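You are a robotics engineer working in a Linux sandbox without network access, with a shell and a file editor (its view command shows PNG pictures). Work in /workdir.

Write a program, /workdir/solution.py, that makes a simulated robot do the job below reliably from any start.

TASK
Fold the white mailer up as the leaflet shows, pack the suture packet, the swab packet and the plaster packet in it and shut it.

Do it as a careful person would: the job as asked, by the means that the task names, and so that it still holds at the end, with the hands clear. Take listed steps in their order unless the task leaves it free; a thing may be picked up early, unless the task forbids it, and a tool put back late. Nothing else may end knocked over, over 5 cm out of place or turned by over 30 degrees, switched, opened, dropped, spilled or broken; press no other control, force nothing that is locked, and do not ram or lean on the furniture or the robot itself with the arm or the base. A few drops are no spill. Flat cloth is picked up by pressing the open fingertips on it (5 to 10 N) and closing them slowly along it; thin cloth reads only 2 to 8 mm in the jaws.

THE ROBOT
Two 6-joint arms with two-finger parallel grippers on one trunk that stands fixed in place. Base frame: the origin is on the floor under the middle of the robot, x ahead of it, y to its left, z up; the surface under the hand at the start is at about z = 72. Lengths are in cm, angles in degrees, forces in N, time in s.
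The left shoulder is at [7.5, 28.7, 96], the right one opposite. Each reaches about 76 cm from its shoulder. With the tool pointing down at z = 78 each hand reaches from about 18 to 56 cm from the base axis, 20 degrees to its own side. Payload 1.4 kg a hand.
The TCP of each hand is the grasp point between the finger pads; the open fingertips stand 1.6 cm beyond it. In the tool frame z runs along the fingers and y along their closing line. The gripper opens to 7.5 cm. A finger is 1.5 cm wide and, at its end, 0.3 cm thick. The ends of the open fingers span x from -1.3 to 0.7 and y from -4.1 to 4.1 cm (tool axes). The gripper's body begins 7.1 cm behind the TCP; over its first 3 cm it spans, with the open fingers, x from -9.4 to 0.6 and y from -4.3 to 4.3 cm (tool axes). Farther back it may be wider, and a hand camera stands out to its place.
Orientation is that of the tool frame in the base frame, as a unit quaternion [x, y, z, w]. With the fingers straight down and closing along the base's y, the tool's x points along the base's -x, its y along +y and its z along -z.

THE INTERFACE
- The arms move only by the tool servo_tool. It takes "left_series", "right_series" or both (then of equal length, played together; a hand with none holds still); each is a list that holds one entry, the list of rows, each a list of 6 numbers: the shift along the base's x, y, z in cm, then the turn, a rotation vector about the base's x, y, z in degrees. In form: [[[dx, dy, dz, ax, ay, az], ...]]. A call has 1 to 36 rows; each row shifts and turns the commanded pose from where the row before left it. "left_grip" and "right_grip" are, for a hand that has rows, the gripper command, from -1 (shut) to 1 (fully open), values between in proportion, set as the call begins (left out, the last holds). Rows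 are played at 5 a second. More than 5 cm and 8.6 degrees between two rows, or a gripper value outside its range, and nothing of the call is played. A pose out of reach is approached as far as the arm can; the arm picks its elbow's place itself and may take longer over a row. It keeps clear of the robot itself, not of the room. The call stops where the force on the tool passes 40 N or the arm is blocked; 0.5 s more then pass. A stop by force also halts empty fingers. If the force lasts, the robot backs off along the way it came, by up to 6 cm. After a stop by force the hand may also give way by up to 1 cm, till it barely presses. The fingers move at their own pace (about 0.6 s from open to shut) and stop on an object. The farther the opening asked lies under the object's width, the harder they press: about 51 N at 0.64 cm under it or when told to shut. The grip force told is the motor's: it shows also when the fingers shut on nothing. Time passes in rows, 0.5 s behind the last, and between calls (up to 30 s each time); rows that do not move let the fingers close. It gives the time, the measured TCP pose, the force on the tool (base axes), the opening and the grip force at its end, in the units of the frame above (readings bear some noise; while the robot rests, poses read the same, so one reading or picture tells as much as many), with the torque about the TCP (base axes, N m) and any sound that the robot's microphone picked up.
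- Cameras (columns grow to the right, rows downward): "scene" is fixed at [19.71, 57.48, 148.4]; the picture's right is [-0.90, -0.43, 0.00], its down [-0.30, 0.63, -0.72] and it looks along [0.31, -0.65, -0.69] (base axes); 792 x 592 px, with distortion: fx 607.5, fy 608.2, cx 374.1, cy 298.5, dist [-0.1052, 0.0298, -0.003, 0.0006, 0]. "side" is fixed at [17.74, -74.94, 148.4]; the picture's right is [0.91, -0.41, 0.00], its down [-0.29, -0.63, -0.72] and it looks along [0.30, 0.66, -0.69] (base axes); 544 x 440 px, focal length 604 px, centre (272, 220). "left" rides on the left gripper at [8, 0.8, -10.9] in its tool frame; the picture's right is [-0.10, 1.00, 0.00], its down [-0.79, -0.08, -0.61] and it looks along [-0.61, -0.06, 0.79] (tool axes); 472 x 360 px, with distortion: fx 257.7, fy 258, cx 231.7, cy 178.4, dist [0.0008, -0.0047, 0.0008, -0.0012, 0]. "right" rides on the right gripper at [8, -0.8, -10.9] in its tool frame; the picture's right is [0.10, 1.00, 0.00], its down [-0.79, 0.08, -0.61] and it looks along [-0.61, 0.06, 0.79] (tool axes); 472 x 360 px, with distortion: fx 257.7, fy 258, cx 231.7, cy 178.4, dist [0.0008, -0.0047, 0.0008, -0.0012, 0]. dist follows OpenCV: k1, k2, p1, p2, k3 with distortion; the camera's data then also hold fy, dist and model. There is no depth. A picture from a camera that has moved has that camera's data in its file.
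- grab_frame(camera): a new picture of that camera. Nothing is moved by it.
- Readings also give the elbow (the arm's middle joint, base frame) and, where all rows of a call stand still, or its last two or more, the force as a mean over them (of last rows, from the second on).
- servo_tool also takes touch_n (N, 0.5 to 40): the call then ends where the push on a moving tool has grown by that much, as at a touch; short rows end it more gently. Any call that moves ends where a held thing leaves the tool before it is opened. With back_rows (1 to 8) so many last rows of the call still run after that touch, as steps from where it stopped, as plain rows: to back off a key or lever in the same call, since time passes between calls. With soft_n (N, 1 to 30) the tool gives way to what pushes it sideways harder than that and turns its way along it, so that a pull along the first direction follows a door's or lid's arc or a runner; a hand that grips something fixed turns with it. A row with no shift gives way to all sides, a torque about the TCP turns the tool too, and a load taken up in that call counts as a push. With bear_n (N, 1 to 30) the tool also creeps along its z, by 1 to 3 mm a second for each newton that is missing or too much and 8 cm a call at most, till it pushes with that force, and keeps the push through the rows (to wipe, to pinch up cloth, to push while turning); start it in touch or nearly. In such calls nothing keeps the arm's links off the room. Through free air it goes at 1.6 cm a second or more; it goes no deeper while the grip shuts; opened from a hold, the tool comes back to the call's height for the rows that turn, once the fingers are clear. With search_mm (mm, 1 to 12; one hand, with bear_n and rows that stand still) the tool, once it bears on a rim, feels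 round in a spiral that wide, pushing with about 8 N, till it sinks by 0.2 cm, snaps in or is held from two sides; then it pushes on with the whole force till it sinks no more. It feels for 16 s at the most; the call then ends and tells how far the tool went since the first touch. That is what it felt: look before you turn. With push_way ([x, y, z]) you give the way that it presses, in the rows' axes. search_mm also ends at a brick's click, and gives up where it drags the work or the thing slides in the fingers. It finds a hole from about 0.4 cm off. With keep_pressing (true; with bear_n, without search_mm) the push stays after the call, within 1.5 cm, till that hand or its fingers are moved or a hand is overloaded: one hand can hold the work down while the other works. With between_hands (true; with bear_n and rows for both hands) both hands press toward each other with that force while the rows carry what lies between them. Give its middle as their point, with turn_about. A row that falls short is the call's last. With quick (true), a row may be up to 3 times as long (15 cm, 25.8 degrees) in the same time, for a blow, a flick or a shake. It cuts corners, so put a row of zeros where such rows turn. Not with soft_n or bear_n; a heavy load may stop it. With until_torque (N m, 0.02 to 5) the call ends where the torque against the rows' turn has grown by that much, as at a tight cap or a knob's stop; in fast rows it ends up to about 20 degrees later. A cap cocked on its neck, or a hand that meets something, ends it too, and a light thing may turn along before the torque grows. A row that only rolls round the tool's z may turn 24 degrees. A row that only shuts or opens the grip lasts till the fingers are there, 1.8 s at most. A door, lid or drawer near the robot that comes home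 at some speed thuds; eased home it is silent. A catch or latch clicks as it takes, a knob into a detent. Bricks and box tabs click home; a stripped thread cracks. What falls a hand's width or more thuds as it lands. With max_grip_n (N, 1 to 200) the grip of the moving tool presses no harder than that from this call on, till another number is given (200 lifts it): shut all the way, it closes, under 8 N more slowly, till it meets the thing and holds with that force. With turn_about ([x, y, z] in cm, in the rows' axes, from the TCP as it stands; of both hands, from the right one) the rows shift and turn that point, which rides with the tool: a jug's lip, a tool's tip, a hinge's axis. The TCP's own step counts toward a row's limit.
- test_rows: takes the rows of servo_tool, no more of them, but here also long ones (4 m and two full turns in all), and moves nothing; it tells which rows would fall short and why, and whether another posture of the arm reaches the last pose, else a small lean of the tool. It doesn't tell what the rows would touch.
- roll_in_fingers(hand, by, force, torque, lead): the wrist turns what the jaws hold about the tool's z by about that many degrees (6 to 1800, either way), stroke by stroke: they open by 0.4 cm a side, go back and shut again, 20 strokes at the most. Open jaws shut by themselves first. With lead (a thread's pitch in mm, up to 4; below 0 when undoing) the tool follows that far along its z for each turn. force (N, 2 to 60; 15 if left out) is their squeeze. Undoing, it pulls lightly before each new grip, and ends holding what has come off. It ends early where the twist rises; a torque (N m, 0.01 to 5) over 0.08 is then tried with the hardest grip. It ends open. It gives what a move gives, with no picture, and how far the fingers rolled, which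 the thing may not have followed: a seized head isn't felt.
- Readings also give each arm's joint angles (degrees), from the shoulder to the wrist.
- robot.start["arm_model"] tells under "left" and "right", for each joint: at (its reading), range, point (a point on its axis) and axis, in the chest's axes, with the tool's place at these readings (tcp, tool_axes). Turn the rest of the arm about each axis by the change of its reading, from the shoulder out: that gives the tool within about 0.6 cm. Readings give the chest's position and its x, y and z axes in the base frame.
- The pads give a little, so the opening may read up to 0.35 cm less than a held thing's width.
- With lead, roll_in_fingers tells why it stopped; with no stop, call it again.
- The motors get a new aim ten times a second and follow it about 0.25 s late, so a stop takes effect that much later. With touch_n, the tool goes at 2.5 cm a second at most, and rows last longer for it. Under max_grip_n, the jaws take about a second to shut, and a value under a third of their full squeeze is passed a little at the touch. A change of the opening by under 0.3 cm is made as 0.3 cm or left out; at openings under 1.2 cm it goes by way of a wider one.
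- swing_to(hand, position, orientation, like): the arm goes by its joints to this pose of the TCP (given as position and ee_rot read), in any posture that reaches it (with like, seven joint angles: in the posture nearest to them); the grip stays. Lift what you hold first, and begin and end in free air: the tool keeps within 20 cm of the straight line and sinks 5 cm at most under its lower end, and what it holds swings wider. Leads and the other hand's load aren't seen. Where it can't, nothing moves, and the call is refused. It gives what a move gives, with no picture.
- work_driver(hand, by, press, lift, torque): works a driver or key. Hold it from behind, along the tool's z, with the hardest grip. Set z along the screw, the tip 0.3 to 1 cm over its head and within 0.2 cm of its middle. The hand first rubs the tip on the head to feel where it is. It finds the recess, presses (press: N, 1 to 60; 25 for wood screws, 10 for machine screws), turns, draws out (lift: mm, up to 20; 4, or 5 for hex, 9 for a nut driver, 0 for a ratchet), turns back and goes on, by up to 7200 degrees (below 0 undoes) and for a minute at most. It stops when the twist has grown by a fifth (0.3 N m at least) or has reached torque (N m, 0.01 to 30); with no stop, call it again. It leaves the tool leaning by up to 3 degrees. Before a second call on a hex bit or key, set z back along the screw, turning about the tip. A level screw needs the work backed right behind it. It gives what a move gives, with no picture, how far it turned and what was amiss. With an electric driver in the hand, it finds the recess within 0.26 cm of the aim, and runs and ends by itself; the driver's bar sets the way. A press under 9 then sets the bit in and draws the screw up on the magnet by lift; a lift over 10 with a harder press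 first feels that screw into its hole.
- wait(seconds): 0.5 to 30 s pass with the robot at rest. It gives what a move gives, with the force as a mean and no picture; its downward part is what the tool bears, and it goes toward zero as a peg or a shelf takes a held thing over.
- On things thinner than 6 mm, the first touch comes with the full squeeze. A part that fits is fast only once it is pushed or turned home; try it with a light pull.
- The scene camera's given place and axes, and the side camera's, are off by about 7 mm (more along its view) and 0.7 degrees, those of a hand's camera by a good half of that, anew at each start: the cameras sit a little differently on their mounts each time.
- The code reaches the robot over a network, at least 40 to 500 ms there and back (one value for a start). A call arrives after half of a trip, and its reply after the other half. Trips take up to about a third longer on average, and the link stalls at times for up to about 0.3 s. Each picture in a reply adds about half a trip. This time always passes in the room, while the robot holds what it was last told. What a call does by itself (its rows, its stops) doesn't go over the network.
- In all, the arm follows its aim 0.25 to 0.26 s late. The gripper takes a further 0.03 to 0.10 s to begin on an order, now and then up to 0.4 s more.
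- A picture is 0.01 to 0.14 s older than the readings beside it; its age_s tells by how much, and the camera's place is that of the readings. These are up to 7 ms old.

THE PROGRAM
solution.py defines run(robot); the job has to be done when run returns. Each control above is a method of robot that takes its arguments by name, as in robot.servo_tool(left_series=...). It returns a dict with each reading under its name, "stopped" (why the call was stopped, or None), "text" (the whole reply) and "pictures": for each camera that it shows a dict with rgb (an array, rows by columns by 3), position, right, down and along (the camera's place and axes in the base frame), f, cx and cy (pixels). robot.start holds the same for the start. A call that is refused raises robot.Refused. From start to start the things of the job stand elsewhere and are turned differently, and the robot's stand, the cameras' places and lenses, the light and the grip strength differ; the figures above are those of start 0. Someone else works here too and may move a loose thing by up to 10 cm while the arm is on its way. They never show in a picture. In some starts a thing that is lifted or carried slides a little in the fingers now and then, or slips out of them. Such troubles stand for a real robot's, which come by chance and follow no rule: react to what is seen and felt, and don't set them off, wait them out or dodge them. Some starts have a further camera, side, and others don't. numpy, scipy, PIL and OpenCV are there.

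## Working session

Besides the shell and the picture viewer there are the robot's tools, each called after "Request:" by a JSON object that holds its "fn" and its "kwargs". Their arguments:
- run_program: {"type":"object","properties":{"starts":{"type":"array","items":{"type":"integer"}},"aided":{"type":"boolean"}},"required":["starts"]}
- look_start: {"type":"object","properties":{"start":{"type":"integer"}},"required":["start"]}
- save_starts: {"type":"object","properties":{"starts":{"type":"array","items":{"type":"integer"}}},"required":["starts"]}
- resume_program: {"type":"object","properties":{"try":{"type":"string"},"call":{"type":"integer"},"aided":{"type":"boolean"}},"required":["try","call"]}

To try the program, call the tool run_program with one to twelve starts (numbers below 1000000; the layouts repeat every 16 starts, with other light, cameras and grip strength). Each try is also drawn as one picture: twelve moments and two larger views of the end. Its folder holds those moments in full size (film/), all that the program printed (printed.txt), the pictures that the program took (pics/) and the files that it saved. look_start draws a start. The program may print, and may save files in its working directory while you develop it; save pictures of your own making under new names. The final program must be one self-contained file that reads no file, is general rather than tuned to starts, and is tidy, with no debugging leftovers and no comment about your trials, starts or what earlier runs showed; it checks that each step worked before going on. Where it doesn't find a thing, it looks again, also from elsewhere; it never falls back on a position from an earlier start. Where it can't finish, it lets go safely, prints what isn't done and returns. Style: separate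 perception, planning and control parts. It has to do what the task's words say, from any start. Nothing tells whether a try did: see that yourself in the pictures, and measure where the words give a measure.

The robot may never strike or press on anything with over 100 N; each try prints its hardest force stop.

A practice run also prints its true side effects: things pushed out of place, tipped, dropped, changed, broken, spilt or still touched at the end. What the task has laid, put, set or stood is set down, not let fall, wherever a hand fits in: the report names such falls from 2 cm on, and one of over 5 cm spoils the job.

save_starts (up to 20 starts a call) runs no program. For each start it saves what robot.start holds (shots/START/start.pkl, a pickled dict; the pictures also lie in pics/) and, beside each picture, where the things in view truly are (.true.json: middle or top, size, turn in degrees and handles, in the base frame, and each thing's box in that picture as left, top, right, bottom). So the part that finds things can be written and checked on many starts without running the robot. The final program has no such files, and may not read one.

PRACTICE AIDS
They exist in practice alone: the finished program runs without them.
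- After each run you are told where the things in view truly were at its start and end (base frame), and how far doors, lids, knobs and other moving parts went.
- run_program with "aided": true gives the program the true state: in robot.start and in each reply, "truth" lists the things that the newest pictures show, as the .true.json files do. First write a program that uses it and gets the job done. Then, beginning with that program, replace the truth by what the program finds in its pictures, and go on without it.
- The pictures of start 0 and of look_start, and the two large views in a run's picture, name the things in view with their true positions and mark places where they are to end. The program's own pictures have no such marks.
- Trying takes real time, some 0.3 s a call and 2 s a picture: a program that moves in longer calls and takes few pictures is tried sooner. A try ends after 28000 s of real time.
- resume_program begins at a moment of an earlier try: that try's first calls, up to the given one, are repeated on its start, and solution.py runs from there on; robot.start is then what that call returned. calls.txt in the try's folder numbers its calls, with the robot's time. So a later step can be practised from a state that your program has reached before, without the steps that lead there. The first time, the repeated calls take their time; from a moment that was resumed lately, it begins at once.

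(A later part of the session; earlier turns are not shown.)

```bash
cd /workdir && wc -l src/* && cat src/00_head.py src/10_model.py src/20_arm.py
```

```text
    73 src/00_head.py
   134 src/10_model.py
   153 src/20_arm.py
   263 src/30_see.py
   145 src/33_track.py
   126 src/35_table.py
   326 src/40_plan.py
   188 src/50_ctl.py
   396 src/60_moves.py
   350 src/70_job.py
  2154 total
"""Folds the white mailer up, packs the three packets in it and shuts it.

Lengths are in cm, angles in degrees, forces in N. The mailer's own frame has its origin on the
table under the middle of its floor, u toward the lid, v to the left of that and z up.
"""
import re
from contextlib import contextmanager, suppress
from dataclasses import dataclass, field, replace
from functools import partial
from itertools import product, takewhile

import cv2
import numpy as np
from scipy.ndimage import map_coordinates
from scipy.optimize import least_squares
from scipy.spatial.transform import Rotation

TABLE_Z = 72.0
SIDES = LEFT, RIGHT = 1, -1
SIDE_NAME = {LEFT: "left", RIGHT: "right"}


class Trouble(Exception):
    """A step did not go as planned."""


class GiveUp(Exception):
    """A step has failed too often."""


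# ======================================================================================
# Geometry
# ======================================================================================

def unit(vector):
    vector = np.asarray(vector, float)
    return vector / np.linalg.norm(vector, axis=-1, keepdims=True)


def cross_matrix(a):
    return np.array([[0, -a[2], a[1]], [a[2], 0, -a[0]], [-a[1], a[0], 0]])


def rotation(rotvec):
    """Matrix of a rotation vector in degrees."""
    return cv2.Rodrigues(np.radians(np.asarray(rotvec, float)))[0]


def rotvec_of(matrix):
    return np.degrees(Rotation.from_matrix(matrix).as_rotvec())


def about_z(angle):
    return rotation([0, 0, angle])


def cosd(angle):
    return np.cos(np.radians(angle))


def sind(angle):
    return np.sin(np.radians(angle))


def wrapped(angle, period=360):
    return (angle + period / 2) % period - period / 2


def steps(first, last, most):
    """Evenly spaced values from first to last, no more than `most` apart."""
    return np.linspace(first, last, int(np.ceil(abs(last - first) / most)) + 1)


# ======================================================================================
# The mailer: panels joined by creases
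# ======================================================================================

CARD = 0.3
HALF_DEPTH, HALF_WIDTH, HEIGHT = 5.4, 9.32, 6.32
FRONT, BACK, LID, TUCK = "front wall", "back wall", "lid", "tuck flap"


@dataclass
class Panel:
    parent: str
    crease: tuple       # a point (u, v) of the crease that joins it to its parent, on the flat blank
    axis: tuple         # direction (u, v) about which it folds up
    outline: list       # convex outline on the flat blank


def rectangle(u0, u1, v0, v1):
    return [(u0, v0), (u1, v0), (u1, v1), (u0, v1)]


def part(side, name):
    return f"{SIDE_NAME[side]} {name}"


def make_panels():
    tuck = [(22.2, 7.9), (25.9, 7.85), (26.9, 7.55), (27.6, 6.85), (27.9, 5.85)]
    ear = [(5.85, 9.0), (5.85, 13.7), (6.2, 14.1), (9.95, 14.1), (11.35, 11.7), (11.4, 9.0)]
    wing = [(11.9, 8.25), (12.6, 10.3), (14.2, 12.3), (16.4, 13.75), (19.6, 13.75), (21.45, 8.25)]
    panels = {
        "floor": Panel("", (0, 0), (0, 0), rectangle(-5.4, 5.4, -9.32, 9.32)),
        "front wall": Panel("floor", (-5.4, 0), (0, 1), rectangle(-11.7, -5.4, -9.1, 9.1)),
        "back wall": Panel("floor", (5.4, 0), (0, -1), rectangle(5.4, 11.72, -9.1, 9.1)),
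        "lid": Panel("back wall", (11.72, 0), (0, -1), rectangle(11.72, 22.2, -8.35, 8.35)),
        "tuck flap": Panel("lid", (22.2, 0), (0, -1), [(u, -v) for u, v in tuck] + tuck[::-1]),
    }
    for side in (LEFT, RIGHT):
        for name, parent, crease, outline in (
                ("front ear", "front wall", 9.0, [(-u, v) for u, v in ear]),
                ("back ear", "back wall", 9.0, ear),
                ("outer wall", "floor", 9.32, rectangle(-5.52, 5.52, 9.32, 15.64)),
                ("wall top", part(side, "outer wall"), 15.64, rectangle(-5.15, 5.15, 15.64, 16.3)),
                ("inner wall", part(side, "wall top"), 16.3,
                 [(-5.15, 16.3), (5.15, 16.3), (4.85, 22.5), (-4.85, 22.5)]),
                ("lid wing", "lid", 8.25, wing)):
            panels[part(side, name)] = Panel(parent, (0, side * crease), (side, 0),
                                             [(u, side * v) for u, v in outline])
    for panel in panels.values():
        outline = np.array(panel.outline, float)
        turns_left = cv2.contourArea(np.float32(outline), oriented=True) > 0
        panel.outline = outline if turns_left else outline[::-1]
    return panels


PANELS = make_panels()
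CREASES = [name for name in PANELS if name != "floor"]


@dataclass
class Mailer:
    """Where the mailer lies and how far each crease is folded."""
    x: float
    y: float
    yaw: float
    folds: dict = field(default_factory=lambda: dict.fromkeys(CREASES, 0.0))

    @property
    def origin(self):
        return np.array([self.x, self.y, TABLE_Z])

    @property
    def pose(self):
        return np.array([self.x, self.y, self.yaw])

    def moved_to(self, x, y, yaw):
        return replace(self, x=x, y=y, yaw=yaw)

    def bend(self, side):
        """How far a side's inner wall is turned against its outer wall."""
        return self.folds[part(side, "wall top")] + self.folds[part(side, "inner wall")]

    def is_locked(self, side):
        """A side wall that isn't locked springs back much farther than this."""
        return self.folds[part(side, "outer wall")] > 75

    def fixed_folds(self):
        """The folds that locked side walls hold square."""
        names = ("front ear", "back ear", "outer wall", "wall top", "inner wall")
        return {part(side, name): 90.0 for side in SIDES if self.is_locked(side) for name in names}

    def with_folds(self, folds):
        return replace(self, folds={**self.folds, **folds})

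    def panel_frames(self):
        """For each panel, the turn and shift that take it from the flat blank to where it is."""
        frames = {"floor": (about_z(self.yaw), self.origin)}
        for name in CREASES:
            panel = PANELS[name]
            turn = rotation(np.array([*panel.axis, 0]) * self.folds[name])
            pivot = np.array([*panel.crease, CARD / 2])
            parent_turn, parent_shift = frames[panel.parent]
            frames[name] = parent_turn @ turn, parent_turn @ (pivot - turn @ pivot) + parent_shift
        return frames

    def corners(self):
        """The corners of each panel, in the base frame."""
        return [np.c_[PANELS[name].outline, np.zeros(len(PANELS[name].outline))] @ turn.T + shift
                for name, (turn, shift) in self.panel_frames().items()]


PACKET_HEIGHT = 1.6


@dataclass
class Packet:
    name: str
    length: float
    width: float
    hue: float          # of its carton, in degrees
    x: float = 0.0
    y: float = 0.0
    yaw: float = 0.0    # of its length
    level: float = 0.0  # of its underside, above the table

    def corners(self, margin=0.0):
        half = self.length / 2 + margin, self.width / 2 + margin
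        return np.array([(u, v, self.level + z) for z in (0, PACKET_HEIGHT) for u, v in rectangle(
            -half[0], half[0], -half[1], half[1])]) @ about_z(self.yaw).T + [self.x, self.y, TABLE_Z]


PACKETS = (Packet("suture packet", 9.5, 4.8, 54), Packet("swab packet", 7.0, 5.4, 215),
           Packet("plaster packet", 8.5, 4.2, 357))


# ======================================================================================
# The arms: kinematics, and how the true pose differs from the one that is read
# ======================================================================================

JOINTS = [0, 1, 3, 4, 5, 6]                                     # of the seven that are listed
STIFFNESS = np.array([75, 80, 72, 13, 11, 9.0])                 # N m per rad
FRICTION_LAG = np.array([0.35, 1.16, 0.85, 0.77, 0.68, 0.7])    # reading behind the command
BACKLASH = np.array([0.17, 0.08, 0.03, 0.04, 0.11, 0.09])       # link behind the reading
SAG = np.array([0, 0.02, 0, 0.3, 1.3, 0.4])                     # reading off the command, deg per N m
FLEX = np.array([0, 0.04, -0.03, 0.5, 1.15, 0])                 # link off the reading, deg per N m
# Spread of what calibration finds: joint zeros, camera mount (shift, turn), arm foot (shift, turn).
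CALIBRATION_SPREAD = np.repeat([0.8, 2.5, 0.3, 0.35, 1.2, 0.8], 3)
# Sections of a finger, from its end up: z, least and greatest x, and thickness, in the tool frame.
FINGER = ((1.6, -0.85, 0.25, 0.24), (0, -2.2, 0.3, 0.6), (-2.7, -4.5, 0.45, 1.5), (-5.2, -9.2, 0.6, 2.35),
          (-7.1, -9.4, 0.6, 2.35))
HAND_CORNERS = np.array([(x, y, z) for x, y, z in ((9, 1.5, -10), (9.5, 1.5, -13), (-9.4, 6, -6), (0.6, 6, -6))
                         for y in (-y, y)])
BEAM_CORNER = 16, 87    # x and z of its upper front edge


def hand_shapes(opening):
    """Convex pieces of the fingers and the gripper's body, in the tool frame."""
    pieces = [[(x, way * (opening / 2 + y), z) for z, *xs, thickness in pair for x in xs for y in (0, thickness)]
              for way in (1, -1) for pair in zip(FINGER, FINGER[1:])]
    return np.array([*pieces, [(x, y, z) for x in (-9.4, 0.6) for y in (-4.3, 4.3) for z in (-7.1, -10)]])


class Arm:
    def __init__(self, start, side):
        model = start["arm_model"][SIDE_NAME[side]]
        chest, axes = np.array(start["chest position"]), np.array(start["chest axes"])
        self.home = np.array(model["at"])[JOINTS]
        self.limits = np.array(model["range"])[JOINTS].T
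        self.points = np.array(model["point"])[JOINTS] @ axes + chest
        self.axes = unit(np.array(model["axis"])[JOINTS] @ axes)
        self.tcp = np.array(model["tcp"]) @ axes + chest
        self.tool = Rotation.from_matrix((np.array(model["tool_axes"]) @ axes).T).as_matrix()
        self.errors = np.zeros(len(CALIBRATION_SPREAD))

    def chain(self, q):
        """TCP, tool axes, and a point and the direction of each joint's axis."""
        turn, shift, points, axes = np.eye(3), np.zeros(3), [], []
        for point, axis, angle in zip(self.points, self.axes, q - self.home):
            points.append(turn @ point + shift)
            axes.append(turn @ axis)
            turn = turn @ rotation(axis * angle)
            shift = points[-1] - turn @ point
        return turn @ self.tcp + shift, turn @ self.tool, np.array(points), np.array(axes)

    def pose(self, q):
        return self.chain(q)[:2]

    def solve(self, point, turn, q, at, limits):
        """Joint angles near q that bring the hand's point `at` to a pose; None if it is out of reach.

        Where a joint is at the end of its range, the hand may lean a little off the wanted turn.
        """
        low, high = limits + [[2], [-2]]
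        for lever in (15, 1.5):
            for _ in range(25):
                tcp, tool, points, axes = self.chain(q)
                reached, twist = tcp + tool @ at, rotvec_of(turn @ tool.T)
                error = np.r_[point - reached, lever * np.radians(twist)]
                if np.linalg.norm(error) < 0.01:
                    return q
                jacobian = np.vstack([np.cross(axes, reached - points).T, lever * axes.T])
                for _ in range(2):
                    step = np.degrees(jacobian.T @ np.linalg.solve(jacobian @ jacobian.T + 0.3 * np.eye(6), error))
                    jacobian[:, (q <= low) & (step < 0) | (q >= high) & (step > 0)] = 0
                q = np.clip(q + step * min(1, 25 / (np.abs(step).max() + 1e-9)), low, high)
                if np.abs(step).max() < 0.003:
                    break
        return q if np.linalg.norm(point - reached) < 0.2 and np.linalg.norm(twist) < 12 else None

    def torques(self, q, point, force):
        """What each joint bears when a force acts on the hand at a point."""
        _, _, points, axes = self.chain(q)
        return np.cross(axes, point - points) @ force / 100

    def weight_torques(self, q):
        tcp, tool, points, axes = self.chain(q)
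        masses = ((1, 1.0, (points[1] + points[2]) / 2), (2, 1.1, (points[2] + points[3]) / 2),
                  (3, 0.5, 0.8 * points[3] + 0.2 * tcp), (5, 0.8, tcp + tool @ [-3, 0, -12]))
        return sum(np.cross(axes, middle - points)[:, 2] * (np.arange(6) <= link) * -0.0981 * mass
                   for link, mass, middle in masses)

    def joint_errors(self, q, moving):
        return self.errors[:6] + FLEX * self.weight_torques(q) - BACKLASH * moving

    def true_pose(self, q, moving):
        """Where the TCP truly is at these readings; `moving` tells each joint's last direction."""
        tcp, tool = self.pose(q + self.joint_errors(q, moving))
        foot, tilt = self.points[0], rotation(self.errors[15:])
        return foot + self.errors[12:15] + tilt @ (tcp - foot), tilt @ tool

    def readings_for(self, point, turn, q, at):
        """Readings near q at which the hand's point `at` truly has this pose, backlash aside."""
        foot, tilt = self.points[0], rotation(self.errors[15:])
        errors = self.joint_errors(q, 0)
        found = self.solve(foot + tilt.T @ (point - foot - self.errors[12:15]), tilt.T @ turn, q + errors, at,
                           self.limits + errors)
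        return None if found is None else found - errors

    def shortfall(self, goal):
        """By how much the hand has to lean off a waypoint to get there with some reach to spare; inf if it can't."""
        point = goal.point + 1.2 * unit(goal.point - self.points[1])
        q = self.solve(point, goal.turn, self.home, goal.at, self.limits + [[4], [-4]])
        return np.inf if q is None or self.near_trunk(q) else np.linalg.norm(rotvec_of(goal.turn @ self.pose(q)[1].T))

    def reaches(self, *waypoints, slack=1):
        return all(self.shortfall(goal) < slack for goal in waypoints)

    def near_trunk(self, q):
        """How far the hand is too near to the beam that carries the arms."""
        tcp, tool = self.pose(q)
        x, _, z = (tcp + HAND_CORNERS @ tool.T).T
        return max(np.minimum(BEAM_CORNER[0] - x, BEAM_CORNER[1] - z).max() + 3, 0)

    def clear_of_trunk(self, q):
        tcp, tool = self.pose(q)
        found = self.solve(tcp + [self.near_trunk(q), 0, 0], tool, q, np.zeros(3), self.limits)
        return q if found is None else found

    def true_camera(self, view):
        """Place and axes (rows) of the hand's camera when it took this view."""
        tcp, tool = view.read_pose
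        true_tcp, true_tool = self.true_pose(view.joints, view.moving)
        offset = tool.T @ (view.read_position - tcp) + self.errors[6:9]
        return true_tcp + true_tool @ offset, view.read_axes @ tool @ (true_tool @ rotation(self.errors[9:12])).T

    def calibrate(self, sightings):
        """Fits the arm's errors to (view, found camera place, found axes, covariance) of several views."""
        for _ in range(4):
            normal, right = np.diag(CALIBRATION_SPREAD ** -2), -self.errors / CALIBRATION_SPREAD ** 2
            misfits = []
            for view, position, axes, covariance in sightings:
                expected, expected_axes = self.true_camera(view)
                misfit = np.r_[position - expected, rotvec_of(axes.T @ expected_axes)]
                _, tool, points, joint_axes = self.chain(view.joints)
                by_joints = np.vstack([np.radians(np.cross(joint_axes, expected - points).T), joint_axes.T])
                by_foot = np.eye(6)
                by_foot[:3, 3:] = -np.radians(cross_matrix(expected - points[0]))
                jacobian = np.hstack([by_joints, np.kron(np.eye(2), tool), by_foot])
                weight = np.linalg.inv(covariance + 0.1 ** 2 * by_joints @ by_joints.T + 0.03 ** 2 * np.eye(6))
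                misfits.append(np.sqrt(misfit @ weight @ misfit / 6))
                if self.errors.any():
                    weight = weight / (1 + (misfits[-1] / 3) ** 2)
                normal += jacobian.T @ weight @ jacobian
                right += jacobian.T @ weight @ misfit
            self.errors = self.errors + np.linalg.solve(normal, right)
        return np.array(misfits)
```

```bash
cd /workdir && cat src/40_plan.py src/50_ctl.py
```

```text
# ======================================================================================
# Planning: waypoints in the mailer's frame
# ======================================================================================

OPEN = 7.5
DOWN = np.array([0, 0, -1.0])
TIP = np.array([-0.3, 0, 1.6])      # the end of the shut fingers in the tool frame
PADS = np.array([-0.5, 0, 0.8])     # where they hold a packet
MIDDLE = np.array([5, 0, CARD])     # of the flat blank
LEAST_X = 41                        # of the box, once the wrists need room in front of the trunk
SLOW, STEADY, FAST = 0.4, 1.0, 3.0  # cm a row


@dataclass
class Waypoint:
    side: int
    point: np.ndarray
    turn: np.ndarray
    push: np.ndarray    # the force that the hand is to exert there
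    at: np.ndarray      # the point of the hand that is meant, in the tool frame
    pace: float


def raised(goal, height):
    return replace(goal, point=goal.point + [0, 0, height])


def backed(goal, distance):
    """The waypoint moved back along the fingers."""
    return replace(goal, point=goal.point - distance * goal.turn[:, 2])


def posture(camera, pitch=0.0, roll=0.0):
    """Tool axes of a hand that points down, with its camera toward the azimuth `camera`.

    It leans toward its camera by `pitch`, and toward the azimuth camera + 90 by `roll`.
    """
    return about_z(camera) @ rotation([-roll, 0, 0]) @ rotation([0, pitch, 0]) @ np.diag([1.0, -1, -1])


def lowest(turn):
    """The point of the shut fingers' end that meets a level surface first."""
    return TIP + [np.clip(-3 * turn[2, 0], -0.5, 0.5), 0, 0]


def fingertip(turn, which, opening):
    """The same for one open finger's pad: +1 is the one toward which a positive roll leans."""
    return lowest(turn) + [0, -which * opening / 2, 0]


class Place:
    """Makes waypoints for one hand in the mailer's frame, mirrored so that v runs to the hand's side."""

    def __init__(self, mailer, side):
        self.mailer, self.side, self.origin = mailer, side, mailer.origin
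        self.mirror = np.diag([1.0, side, 1.0])
        self.axes = about_z(mailer.yaw) @ self.mirror

    def __call__(self, point, turn, pace=STEADY, push=(0, 0, 0), at=TIP):
        return Waypoint(self.side, self.origin + self.axes @ point, self.axes @ turn @ self.mirror,
                        self.axes @ push, self.mirror @ at, pace)

    def local(self, point):
        return self.axes.T @ (point - self.origin)

    def behind(self, name, spot, gap, folds):
        """The point `gap` off a panel's outer face, at a spot of the flat blank, if it were folded so."""
        turn, shift = self.mailer.with_folds(folds).panel_frames()[name]
        return self.local(turn @ self.mirror @ [*spot, -gap] + shift)

    def sweep(self, name, keys, pace=STEADY):
        """Waypoints behind a panel as it folds, through keys (fold, u, v, gap, posture)."""
        way = []
        for (*first, first_turn), (*last, last_turn) in zip(keys, keys[1:]):
            for share in steps(0, 1, 8 / max(abs(last[0] - first[0]), 8))[bool(way):]:
                fold, u, v, gap = first + share * (np.array(last) - first)
                turn = rotation(share * rotvec_of(last_turn @ first_turn.T)) @ first_turn
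                point = self.behind(name, (u, v), gap, {name: fold})
                way.append(self(np.maximum(point, [-np.inf, -np.inf, 1.2]), turn, pace))
        return way


def parked(side):
    return Place(Mailer(0, 0, 0), side)((30, 33, 24), posture(170), FAST)


def standby(at):
    """Clear of the mailer however it is folded, with the hand's camera on it."""
    if at.mailer.folds[part(at.side, "outer wall")] > 70:
        return at((0, 23, 21), posture(100, 33), FAST)
    return at((-3, 21, 18), posture(100, 20), FAST)


def second_look(mailer, side):
    return Place(mailer, side)((-7, 22, 25), posture(120, 22), FAST)


def table_looks(side):
    """Poses from which a hand's camera sees its half of the table."""
    at = Place(Mailer(0, 0, 0), side)
    return [at((40, 39, 22), posture(185)), at((29, 22, 24), posture(200, -8)), parked(side)]


def facing_robot(mailer, most=0):
    """The mailer as if it were turned about its middle to within so many degrees of straight."""
    yaw = np.clip(wrapped(mailer.yaw), -most, most)
    return mailer.moved_to(*(mailer.origin + (about_z(mailer.yaw) - about_z(yaw)) @ MIDDLE)[:2], yaw)


def calibration_looks(blank, side):
    """Poses over the blank that differ in all joints."""
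    x, y, _ = facing_robot(blank).pose
    at = Place(Mailer(np.clip(x, 37, 43), np.clip(y, -10, 10), 0), side)
    return [at((0, 14, 10), posture(180, 10)), at((0, 12, 10), posture(180, 10, 35)),
            at((-6, 8, 10), posture(90, 25, -30)), at((-4, 8, 10), posture(150, 25, -25)),
            at((10, 13, 11), posture(180, 10, -50)), at((6, 10, 10), posture(90, 30, 35)), at((0, 16, 10), posture(90, 35))]


def route(mailer, goal):
    """The mailer's poses as it is slid to a goal (x, y, yaw): its middle goes straight, and a big turn comes last."""
    turn = wrapped(goal[2] - mailer.yaw)
    first, last = (np.r_[pose[:2], 0] + about_z(pose[2]) @ MIDDLE for pose in (mailer.pose, goal))
    early = np.clip(turn, -25, 25)
    keys = [(first + share * (last - first), share * early) for share in steps(0, 1, 0.1)]
    keys += [(last, turned) for turned in steps(early, turn, 8)[1:]]
    return [mailer.moved_to(*(middle - about_z(mailer.yaw + turned) @ MIDDLE)[:2], wrapped(mailer.yaw + turned))
            for middle, turned in keys]


def needed_room(mailer, goal):
    """The cells that the mailer passes on its way to the work place, and those that the work there takes."""
    x = max(goal[0], LEAST_X)
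    work = [np.array([(x + u, side * v) for u, v in half for side in SIDES])
            for half in (((-19, 29), (3, 29), (8, 21)), ((0, 21), (16, 21), (26, 19)))]
    fingers = np.c_[rectangle(-15, -11, -9, 9), np.zeros(4)] @ about_z(mailer.yaw).T + mailer.origin
    return cells_under([*work, fingers, *(panel for passing in route(mailer, goal) for panel in passing.corners())], 1.5)


@dataclass
class Pinch:
    """How a hand straddles a flap, one finger on the card inside its crease and one behind its edge, and rolls it up."""
    side: int
    crease: tuple           # a point (u, v) of it
    camera: float
    inner: int              # which finger stands on the card
    length: float           # of the flap
    tilt: float = 48
    pitch: tuple = (0, 0)   # at first and at last
    most_inset: float = 2.0
    bite: float = 19

    @property
    def inward(self):
        return self.inner * about_z(self.camera)[:, 1]

    def root(self, fold):
        """Where the inner finger stands."""
        inset = np.clip(OPEN - 0.45 - self.length * cosd(fold) - CARD * sind(fold), 0, self.most_inset)
        return np.array([*self.crease, CARD]) + inset * self.inward

    def waypoint(self, mailer, root, share, opening=OPEN, force=0, pace=STEADY, dip=0):
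        turn = posture(self.camera, np.interp(share, (0, 1), self.pitch), self.inner * (share * self.tilt - dip))
        return Place(mailer, self.side)(root, turn, pace, force * DOWN, fingertip(turn, self.inner, opening))


def front_wall_pinch(arms, mailer):
    """The pinch on the front wall that is in easiest reach where the mailer lies, or None."""
    def strain(pinch):
        root, shortfall = pinch.root(mailer.folds["front wall"]), arms[pinch.side].shortfall
        first = pinch.waypoint(mailer, root, 0, dip=4)
        return max(3, 1.5 * shortfall(first), shortfall(raised(first, 8)), shortfall(pinch.waypoint(mailer, root, 1, 2)))

    best = min((Pinch(side, (-HALF_DEPTH, v), camera, inner, HEIGHT, pitch=(0, pitch))
                for pitch, v, (camera, inner), side in product((20, 30, 5), (5.5, -5.5), ((90, -1), (270, 1)), SIDES)), key=strain)
    return best if strain(best) < 9 else None


def slide_by_front_wall(arms, mailer, goal):
    """The longest stretch of the route that a hand can go with the standing front wall in its fingers.

    Gives the hand's waypoints and the mailer as it then lies.
    """
    poses, best = route(mailer, goal), []
    for inward, pitch, v, (camera, way), side in product((0, 20), (15, 0, 30), (4, -4), ((90, 1), (270, -1)), SIDES):
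        point = Place(mailer, side).behind("front wall", (-9.6, v), -CARD / 2, {})
        turn = posture(camera, pitch, way * (90 - mailer.folds["front wall"] - inward))
        stretch = [Place(pose, side)(point, turn) for pose in poses]
        if arms[side].reaches(stretch[len(best)], stretch[0], slack=3):
            stretch = list(takewhile(lambda pose: arms[side].reaches(pose, raised(pose, 8), slack=4), stretch))
            best = max(best, stretch, key=len)
        if len(best) == len(poses):
            break
    if len(best) < 2:
        raise Trouble("no hand reaches the front wall")
    return best, poses[len(best) - 1]


def packet_grasp(arm, side, packet):
    """The waypoint at which a hand takes a packet across its width, and its pitch; None if it is out of reach."""
    yaws = wrapped(packet.yaw - 90 - 60 * side, 180) + 60 * side + np.array([0, 180 * side])
    for pitch, roll in ((13, 0), (25, 0), (0, 0), (13, 8), (13, -8), (25, 8), (25, -8), (-15, 0)):
        for yaw in yaws:
            goal = Place(Mailer(packet.x, packet.y, yaw), side)((0, 0.5, packet.level + 1.2), posture(90, pitch, roll), at=PADS)
            if arm.reaches(goal, raised(goal, 5), backed(goal, 9)):
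                return goal, pitch
    return None


def moved_along(goal, packet, moved):
    """The waypoint that lies to the moved packet as the given one does to the packet."""
    turn = about_z(wrapped(moved.yaw - packet.yaw, 180))
    return replace(goal, point=[moved.x, moved.y, 0] + turn @ (goal.point - [packet.x, packet.y, 0]), turn=turn @ goal.turn)


def laid_down(side, packet, pitch):
    """The waypoint of a hand that sets down a packet which lies lengthwise ahead."""
    return Place(Mailer(packet.x, packet.y, 90 * side), side)((0, 0.5, 1.3), posture(90, pitch), at=PADS)


def lies_in(packet, cells):
    return (cells_under([packet.corners()]) & cells).any()


def free_spots(arm, side, packet, pitch, needed, others, bare):
    """The packet laid lengthwise ahead on spots that are free and in a hand's reach, the near and roomy ones first."""
    def share(cells, margin):
        return cv2.blur(np.float32(cells), [2 * int((size / 2 + margin) / CELL) + 1 for size in (packet.width, packet.length)])

    taken = needed | cells_under([other.corners() for other in others], 1.2)
    cost = (np.hypot(MAP_X - packet.x, MAP_Y - packet.y) + 6 * np.maximum(np.abs(MAP_Y) - 35, 0) + 0.5 * MAP_X
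            + 200 * (1 - share(bare, 3)) + 200 * share(taken, 1.5))
    reach = np.hypot(MAP_X - arm.points[0, 0], MAP_Y - arm.points[0, 1])
    cost[(share(taken | ~bare, 0.7) > 0) | (np.abs(reach - 42) > 16) | (np.abs(side * MAP_Y - 21) > 21)] = np.inf
    while np.isfinite(cost.min()):
        spot = replace(packet, x=MAP_X.flat[cost.argmin()], y=MAP_Y.flat[cost.argmin()], yaw=0.0)
        if arm.reaches(laid_down(side, spot, pitch), raised(laid_down(side, spot, pitch), 4), slack=3):
            yield spot
        cost[np.hypot(MAP_X - spot.x, MAP_Y - spot.y) < 0.9] = np.inf


def packet_spot(arm, side, packet, pitch, needed, others, bare):
    """The best free spot for a packet that leaves one for the others that are in the way on its side."""
    waiting = [other for other in others if side * other.y > 0 and lies_in(other, needed)]
    for later in (waiting, []):
        for spot in free_spots(arm, side, packet, pitch, needed, others, bare):
            if all(any(free_spots(arm, side, other, 13, needed, [spot], bare)) for other in later):
                return spot
    raise Trouble(f"there is no free spot for the {packet.name}")


EDGES_DOWN = posture(270, -50)      # the fingers' slanting edges lie level
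EDGE = np.array([-2.4, 0, -0.3])    # a point of these edges


def on_ears(at, walls, share=1.0):
    """Waypoint and opening of fingers that lie on a side's ears, a share of the way to these folds of the walls.

    They lie as near to the walls as they can open, since they would slip down the ears' slanting ends.
    """
    def contacts(reach, folds):
        u = min(12.93 - 0.585 * reach, 11.37)
        return np.array([at.behind(ear, (way * u, 9 + reach), -CARD / 2, folds) for ear, way in zip(ears, (-1, 1))])

    def opening(front, back):
        return np.linalg.norm(back - front) - 1.2

    folds, ears = at.mailer.folds, [part(at.side, "front ear"), part(at.side, "back ear")]
    reach = next((reach for reach in steps(2.4, 4, 0.1) if opening(*contacts(reach, {})) < OPEN), 4)
    front, back = contacts(reach, {name: folds[name] + share * (fold - folds[name])
                                   for name, fold in zip([FRONT, BACK, *ears], [*walls, 84, 84])})
    turn = rotation([0, -np.degrees(np.arctan2(*(back - front)[::-2])), 0]) @ EDGES_DOWN
    return at((front + back) / 2, turn, SLOW, at=EDGE), opening(front, back)


def there_and_back(way):
    return way, [replace(goal, pace=max(goal.pace, 1.2)) for goal in way[-2::-1]]


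# The ways of shut fingers that get behind a flap and push it so far over that it springs back to square.

def front_wall_way(at):
    upright, turn = posture(90, 25), posture(90, 25, 20)
    u = -HALF_DEPTH - HEIGHT * cosd(at.mailer.folds["front wall"]) - 1.7
    over = at.sweep("front wall", [(90, -10.3, 0, 0.3, turn), (120, -10.3, 0, 0.3, turn), (152, -10.6, 0, 0.1, upright)])
    return there_and_back([at((u, 14, 13), upright), at((u, 0, 10), upright, FAST), at((u, 0, 2.5), upright),
                           at((min(u + 3, -7.5), 0, 3), turn), *over, replace(over[-1], push=12 * DOWN)])


def back_wall_way(at):
    now, low, high = at.mailer.folds["back wall"], posture(180, 25, -50), posture(180, 10, -45)
    up = at.sweep("back wall", [(now, 23.3, 16, 2.5, low), (now, 23.3, 6.3, 2.5, low), (now + 10, 23.3, 6.3, 1.2, low),
                                (max(now + 15, 90), 23.3, 6.3, 0.6, high)])
    over = at.sweep("back wall", [(95, 23.3, 6.3, 0.6, high), (122, 21, 6.3, 0.4, posture(140, 0, -30)),
                                  (128, 15, 4, 0.4, posture(100, 15, -15)), (132, 10.8, 2, 0.3, posture(90, 20, -10)),
                                  (152, 10.8, 2, 0.1, posture(90, 20))])
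    away = at.sweep("back wall", [(75, 23.3, 6.3, 1, high), (75, 23.3, 17, 1, high)], 1.5)
    return [at((10, 21, 16), low), *up, *over, replace(over[-1], push=12 * DOWN)], [*over[::-1], *away]


def front_ear_way(at):
    name, first = part(at.side, "front ear"), posture(90, 40, 20)
    now = at.mailer.folds[name]
    way = at.sweep(name, [(now, -7.4, 13.2, 2, first), (now + 10, -7.4, 13.2, 0.4, first),
                          (max(now + 15, 90), -7.4, 12.9, 0.5, posture(90, 45, 5)),
                          (156, -7.4, 12.8, 0.2, posture(90, 35, -5))], 0.8)
    return there_and_back([raised(way[0], 9), *way])


def back_ear_way(at):
    name, first = part(at.side, "back ear"), posture(180, 10, -55)
    now = at.mailer.folds[name]
    start = at.sweep(name, [(now, 7.8, 17, 2, first), (now, 7.8, 12.3, 2, first), (now + 10, 7.8, 12.3, 0.6, first),
                            (max(now + 15, 60), 7.8, 12.3, 0.6, posture(180, 20, -52))], 0.8)
    over = at.sweep(name, [(65, 7.8, 12.3, 0.6, posture(180, 20, -52)), (90, 7.8, 12.3, 0.5, posture(180, 28, -50)),
                           (125, 7.8, 12.3, 0.6, posture(180, 42, -40)), (154, 7.8, 12.3, 0.5, posture(180, 44, -25))], 0.8)
    return [at((2, 21, 12), first), *start, *over], [*there_and_back(over)[1], at((1, 18, 8), first, 2)]


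def wing_way(at):
    name, first = part(at.side, "lid wing"), posture(180, 10, -55)
    now = at.mailer.folds[name]
    way = at.sweep(name, [(now, 16.6, 17, 2, first), (now, 16.6, 12.2, 2, first), (now + 10, 16.6, 12.2, 0.6, first),
                          (max(now + 15, 90), 16.6, 11.9, 0.5, posture(180, 28, -55)),
                          (145, 16.6, 11.9, 0.5, posture(180, 42, -48)), (178, 16.6, 12.0, 0.2, posture(180, 45, -45))], 0.8)
    there, back = there_and_back([at((2, 21, 14), first), *way])
    return [*there, replace(there[-1], push=at.axes @ [4, 0, 0])], back
# ======================================================================================
# Control
# ======================================================================================

GRIP_STIFFNESS = 75     # N for each cm that the opening asked for lies under a held thing's width


class Hand:
    """Turns waypoints into poses to command, feeding friction, sag and the wanted push forward."""

    def __init__(self, start, side):
        self.side, self.name = side, SIDE_NAME[side]
        self.arm = Arm(start, side)
        self.read(start)
        self.forget_plan()

    def read(self, reply):
        self.joints = np.array(reply[f"{self.name}_joint angles"])[JOINTS]
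        self.read_pose = (np.array(reply[f"{self.name}_position"]),
                          Rotation.from_quat(reply[f"{self.name}_ee_rot"]).as_matrix())
        self.opening = reply[f"{self.name}_opening"]
        self.squeeze = reply[f"{self.name}_grasp_force"]
        self.force = np.array(reply[f"{self.name}_wrist_force"])

    def forget_plan(self):
        """Starts afresh from the readings."""
        self.planned, self.moving, self.push, self.load = self.joints, np.zeros(6), np.zeros(3), np.zeros(6)
        self.command = self.read_pose

    def pose(self):
        return self.arm.true_pose(self.joints - FLEX * self.load, self.moving)

    def point(self, at=TIP):
        tcp, turn = self.pose()
        return tcp + turn @ at

    def command_for(self, q, at=TIP, push=np.zeros(3)):
        self.moving = np.clip(self.moving + 4 * (q - self.planned) / FRICTION_LAG, -1, 1)
        self.planned, self.push = q, push
        tcp, tool = self.arm.pose(q)
        self.load = self.arm.torques(q, tcp + tool @ at, push)
        aim = (q + (FRICTION_LAG + BACKLASH) * self.moving - SAG * self.arm.weight_torques(q)
               + (np.degrees(1 / STIFFNESS) + FLEX) * self.load)
        return self.arm.pose(np.clip(aim, self.arm.limits[0] + 0.5, self.arm.limits[1] - 0.5))

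    def joints_for(self, point, turn, at, *seeds):
        for near in seeds or [self.planned]:
            q = self.arm.readings_for(point, turn, near, at)
            if q is not None:
                return q
        self.forget_plan()
        raise Trouble(f"the {self.name} hand can't reach {np.round(point)}")

    def commands_through(self, waypoints):
        commands = []
        for goal in waypoints:
            tcp, turn = self.arm.true_pose(self.planned, 0)
            point, push = tcp + turn @ goal.at, self.push
            twist = rotvec_of(goal.turn @ turn.T)
            count = int(max(np.linalg.norm(goal.point - point) / goal.pace,
                            np.linalg.norm(twist) / min(7.5, 4 * goal.pace),
                            np.linalg.norm(goal.push - push) / 6)) + 1
            for share in np.arange(1, count + 1) / count:
                q = self.joints_for(point + share * (goal.point - point), rotation(twist * share) @ turn, goal.at)
                commands.append(self.command_for(q, goal.at, push + share * (goal.push - push)))
        return commands

    def commands_by_joints(self, goal):
        """The way to a waypoint along a straight line in the joints' angles."""
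        first, last = self.planned, self.joints_for(goal.point, goal.turn, goal.at, self.planned, self.arm.home)
        count = int((np.abs(last - first) / [4, 4, 5, 6, 6, 8]).max()) + 1
        way = [self.arm.clear_of_trunk(first + share * (last - first)) for share in np.arange(1, count) / count]
        return [self.command_for(q) for q in [*way, last]]

    def step_to(self, command):
        step = np.r_[command[0] - self.command[0], rotvec_of(command[1] @ self.command[1].T)]
        self.command = command
        return step

    def trim(self, gain=0.6):
        """In free air: makes up for the distance between the planned pose and the one read."""
        wanted, wanted_turn = self.arm.pose(self.planned + BACKLASH * self.moving)
        position, turn = self.arm.pose(self.joints)
        self.command = (self.command[0] + gain * (position - wanted),
                        rotation(gain * rotvec_of(turn @ wanted_turn.T)) @ self.command[1])


class Crew:
    """The two hands and the cameras."""

    def __init__(self, robot):
        self.robot = robot
        self.hands = {side: Hand(robot.start, side) for side in (LEFT, RIGHT)}
        self.fixed_cameras = [name for name in ("scene", "side") if name in robot.start["pictures"]]
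        self.fixed_poses = {}       # of these cameras, as measured
        self.clicks = 0

    def take(self, reply):
        """Notes a reply. Tells the row in which a call ended because something slipped from the fingers."""
        for hand in self.hands.values():
            hand.read(reply)
        self.clicks += str(reply.get("heard")).count("click")
        stopped = reply["stopped"] or ""
        slipped = re.search(r"row (\d+).*left the tool", stopped)
        if not slipped and (stopped or any("out of reach" in key for key in reply)):
            for hand in self.hands.values():
                hand.forget_plan()
            raise Trouble(stopped or "a hand fell short of its pose")
        return int(slipped[1]) if slipped else None

    def play(self, commands, openings=None, rest=1, **options):
        """Plays commands ({side: poses}) together, with the grippers set to `openings` ({side: cm})."""
        openings = openings or {}
        hands = [self.hands[side] for side in {*commands, *openings}]
        own = [commands.get(hand.side) or [hand.command] for hand in hands]
        queue = [[poses[min(index, len(poses) - 1)] for poses in own] for index in range(max(map(len, own)) + rest)]
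        for side, opening in openings.items():
            options[f"{SIDE_NAME[side]}_grip"] = float(np.clip(2 * opening / OPEN - 1, -1, 1))
        while queue:
            rows, taken = [], []
            while queue and len(rows) < 30:
                step = np.array([hand.step_to(pose) for hand, pose in zip(hands, queue[0])])
                parts = int((np.linalg.norm(step.reshape(-1, 2, 3), axis=2) / [4.9, 8.5]).max()) + 1
                rows += [step / parts] * parts
                taken += [None] * (parts - 1) + [queue.pop(0)]
            series = {f"{hand.name}_series": [np.array(rows)[:, index].tolist()] for index, hand in enumerate(hands)}
            try:
                reply = self.robot.servo_tool(**series, **options)
            except self.robot.Refused as refusal:
                raise Trouble(str(refusal)) from refusal
            slipped_in = self.take(reply)
            if slipped_in:
                queue[:0] = filter(None, taken[slipped_in - 1:])
                resting = {side: [hand.command] for side, hand in self.hands.items() if hand not in hands}
                for hand in self.hands.values():    # a stop takes both hands' commands back to where they are
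                    hand.command = hand.read_pose
                if resting:
                    self.play(resting, rest=0)

    def follow(self, *waypoints, openings=None, **options):
        """Leads each hand through its own waypoints, both at once."""
        sides = {goal.side for goal in waypoints}
        self.play({side: self.hands[side].commands_through([goal for goal in waypoints if goal.side == side])
                   for side in sides}, openings, **options)

    def approach(self, *waypoints, **options):
        """Follows waypoints through free air and trims what is left over at the last."""
        self.follow(*waypoints, **options)
        for side in {goal.side for goal in waypoints}:
            self.hands[side].trim()

    def swing(self, *waypoints, openings=None):
        """Takes each hand through its waypoints by the joints, in free air."""
        commands = {}
        for goal in waypoints:
            commands.setdefault(goal.side, []).extend(self.hands[goal.side].commands_by_joints(goal))
        self.play(commands, openings, rest=2)
        for side in commands:
            self.hands[side].trim(0.4)

    def grip(self, side, opening, force=200, rest=4):
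        self.play({}, {side: opening}, rest=rest, max_grip_n=force)
        return self.hands[side].opening

    def squeeze(self, side, width, force):
        """Grips a springy thing that gives way to about this width, and no harder than with this force."""
        for _ in range(3):
            self.grip(side, width + 0.6, rest=1)
            self.grip(side, width - force / GRIP_STIFFNESS)
            excess = self.hands[side].squeeze - force
            if abs(excess) < 2:
                break
            width += np.clip(excess / GRIP_STIFFNESS, -0.12, 0.12)

    def look(self, camera):
        """A view from a fixed camera (by name) or from a hand's (by side)."""
        name = SIDE_NAME.get(camera, camera)
        view = View(self.robot.grab_frame(camera=name)["pictures"][name])
        if camera in self.hands:
            hand = self.hands[camera]
            view.read_pose, view.joints, view.moving = hand.read_pose, hand.joints, hand.moving
            view.hide(hand_shapes(hand.opening) @ hand.read_pose[1].T + hand.read_pose[0])
            view.position, view.axes = hand.arm.true_camera(view)
        elif camera in self.fixed_poses:
            view.position, view.axes = self.fixed_poses[camera]
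        return view
```

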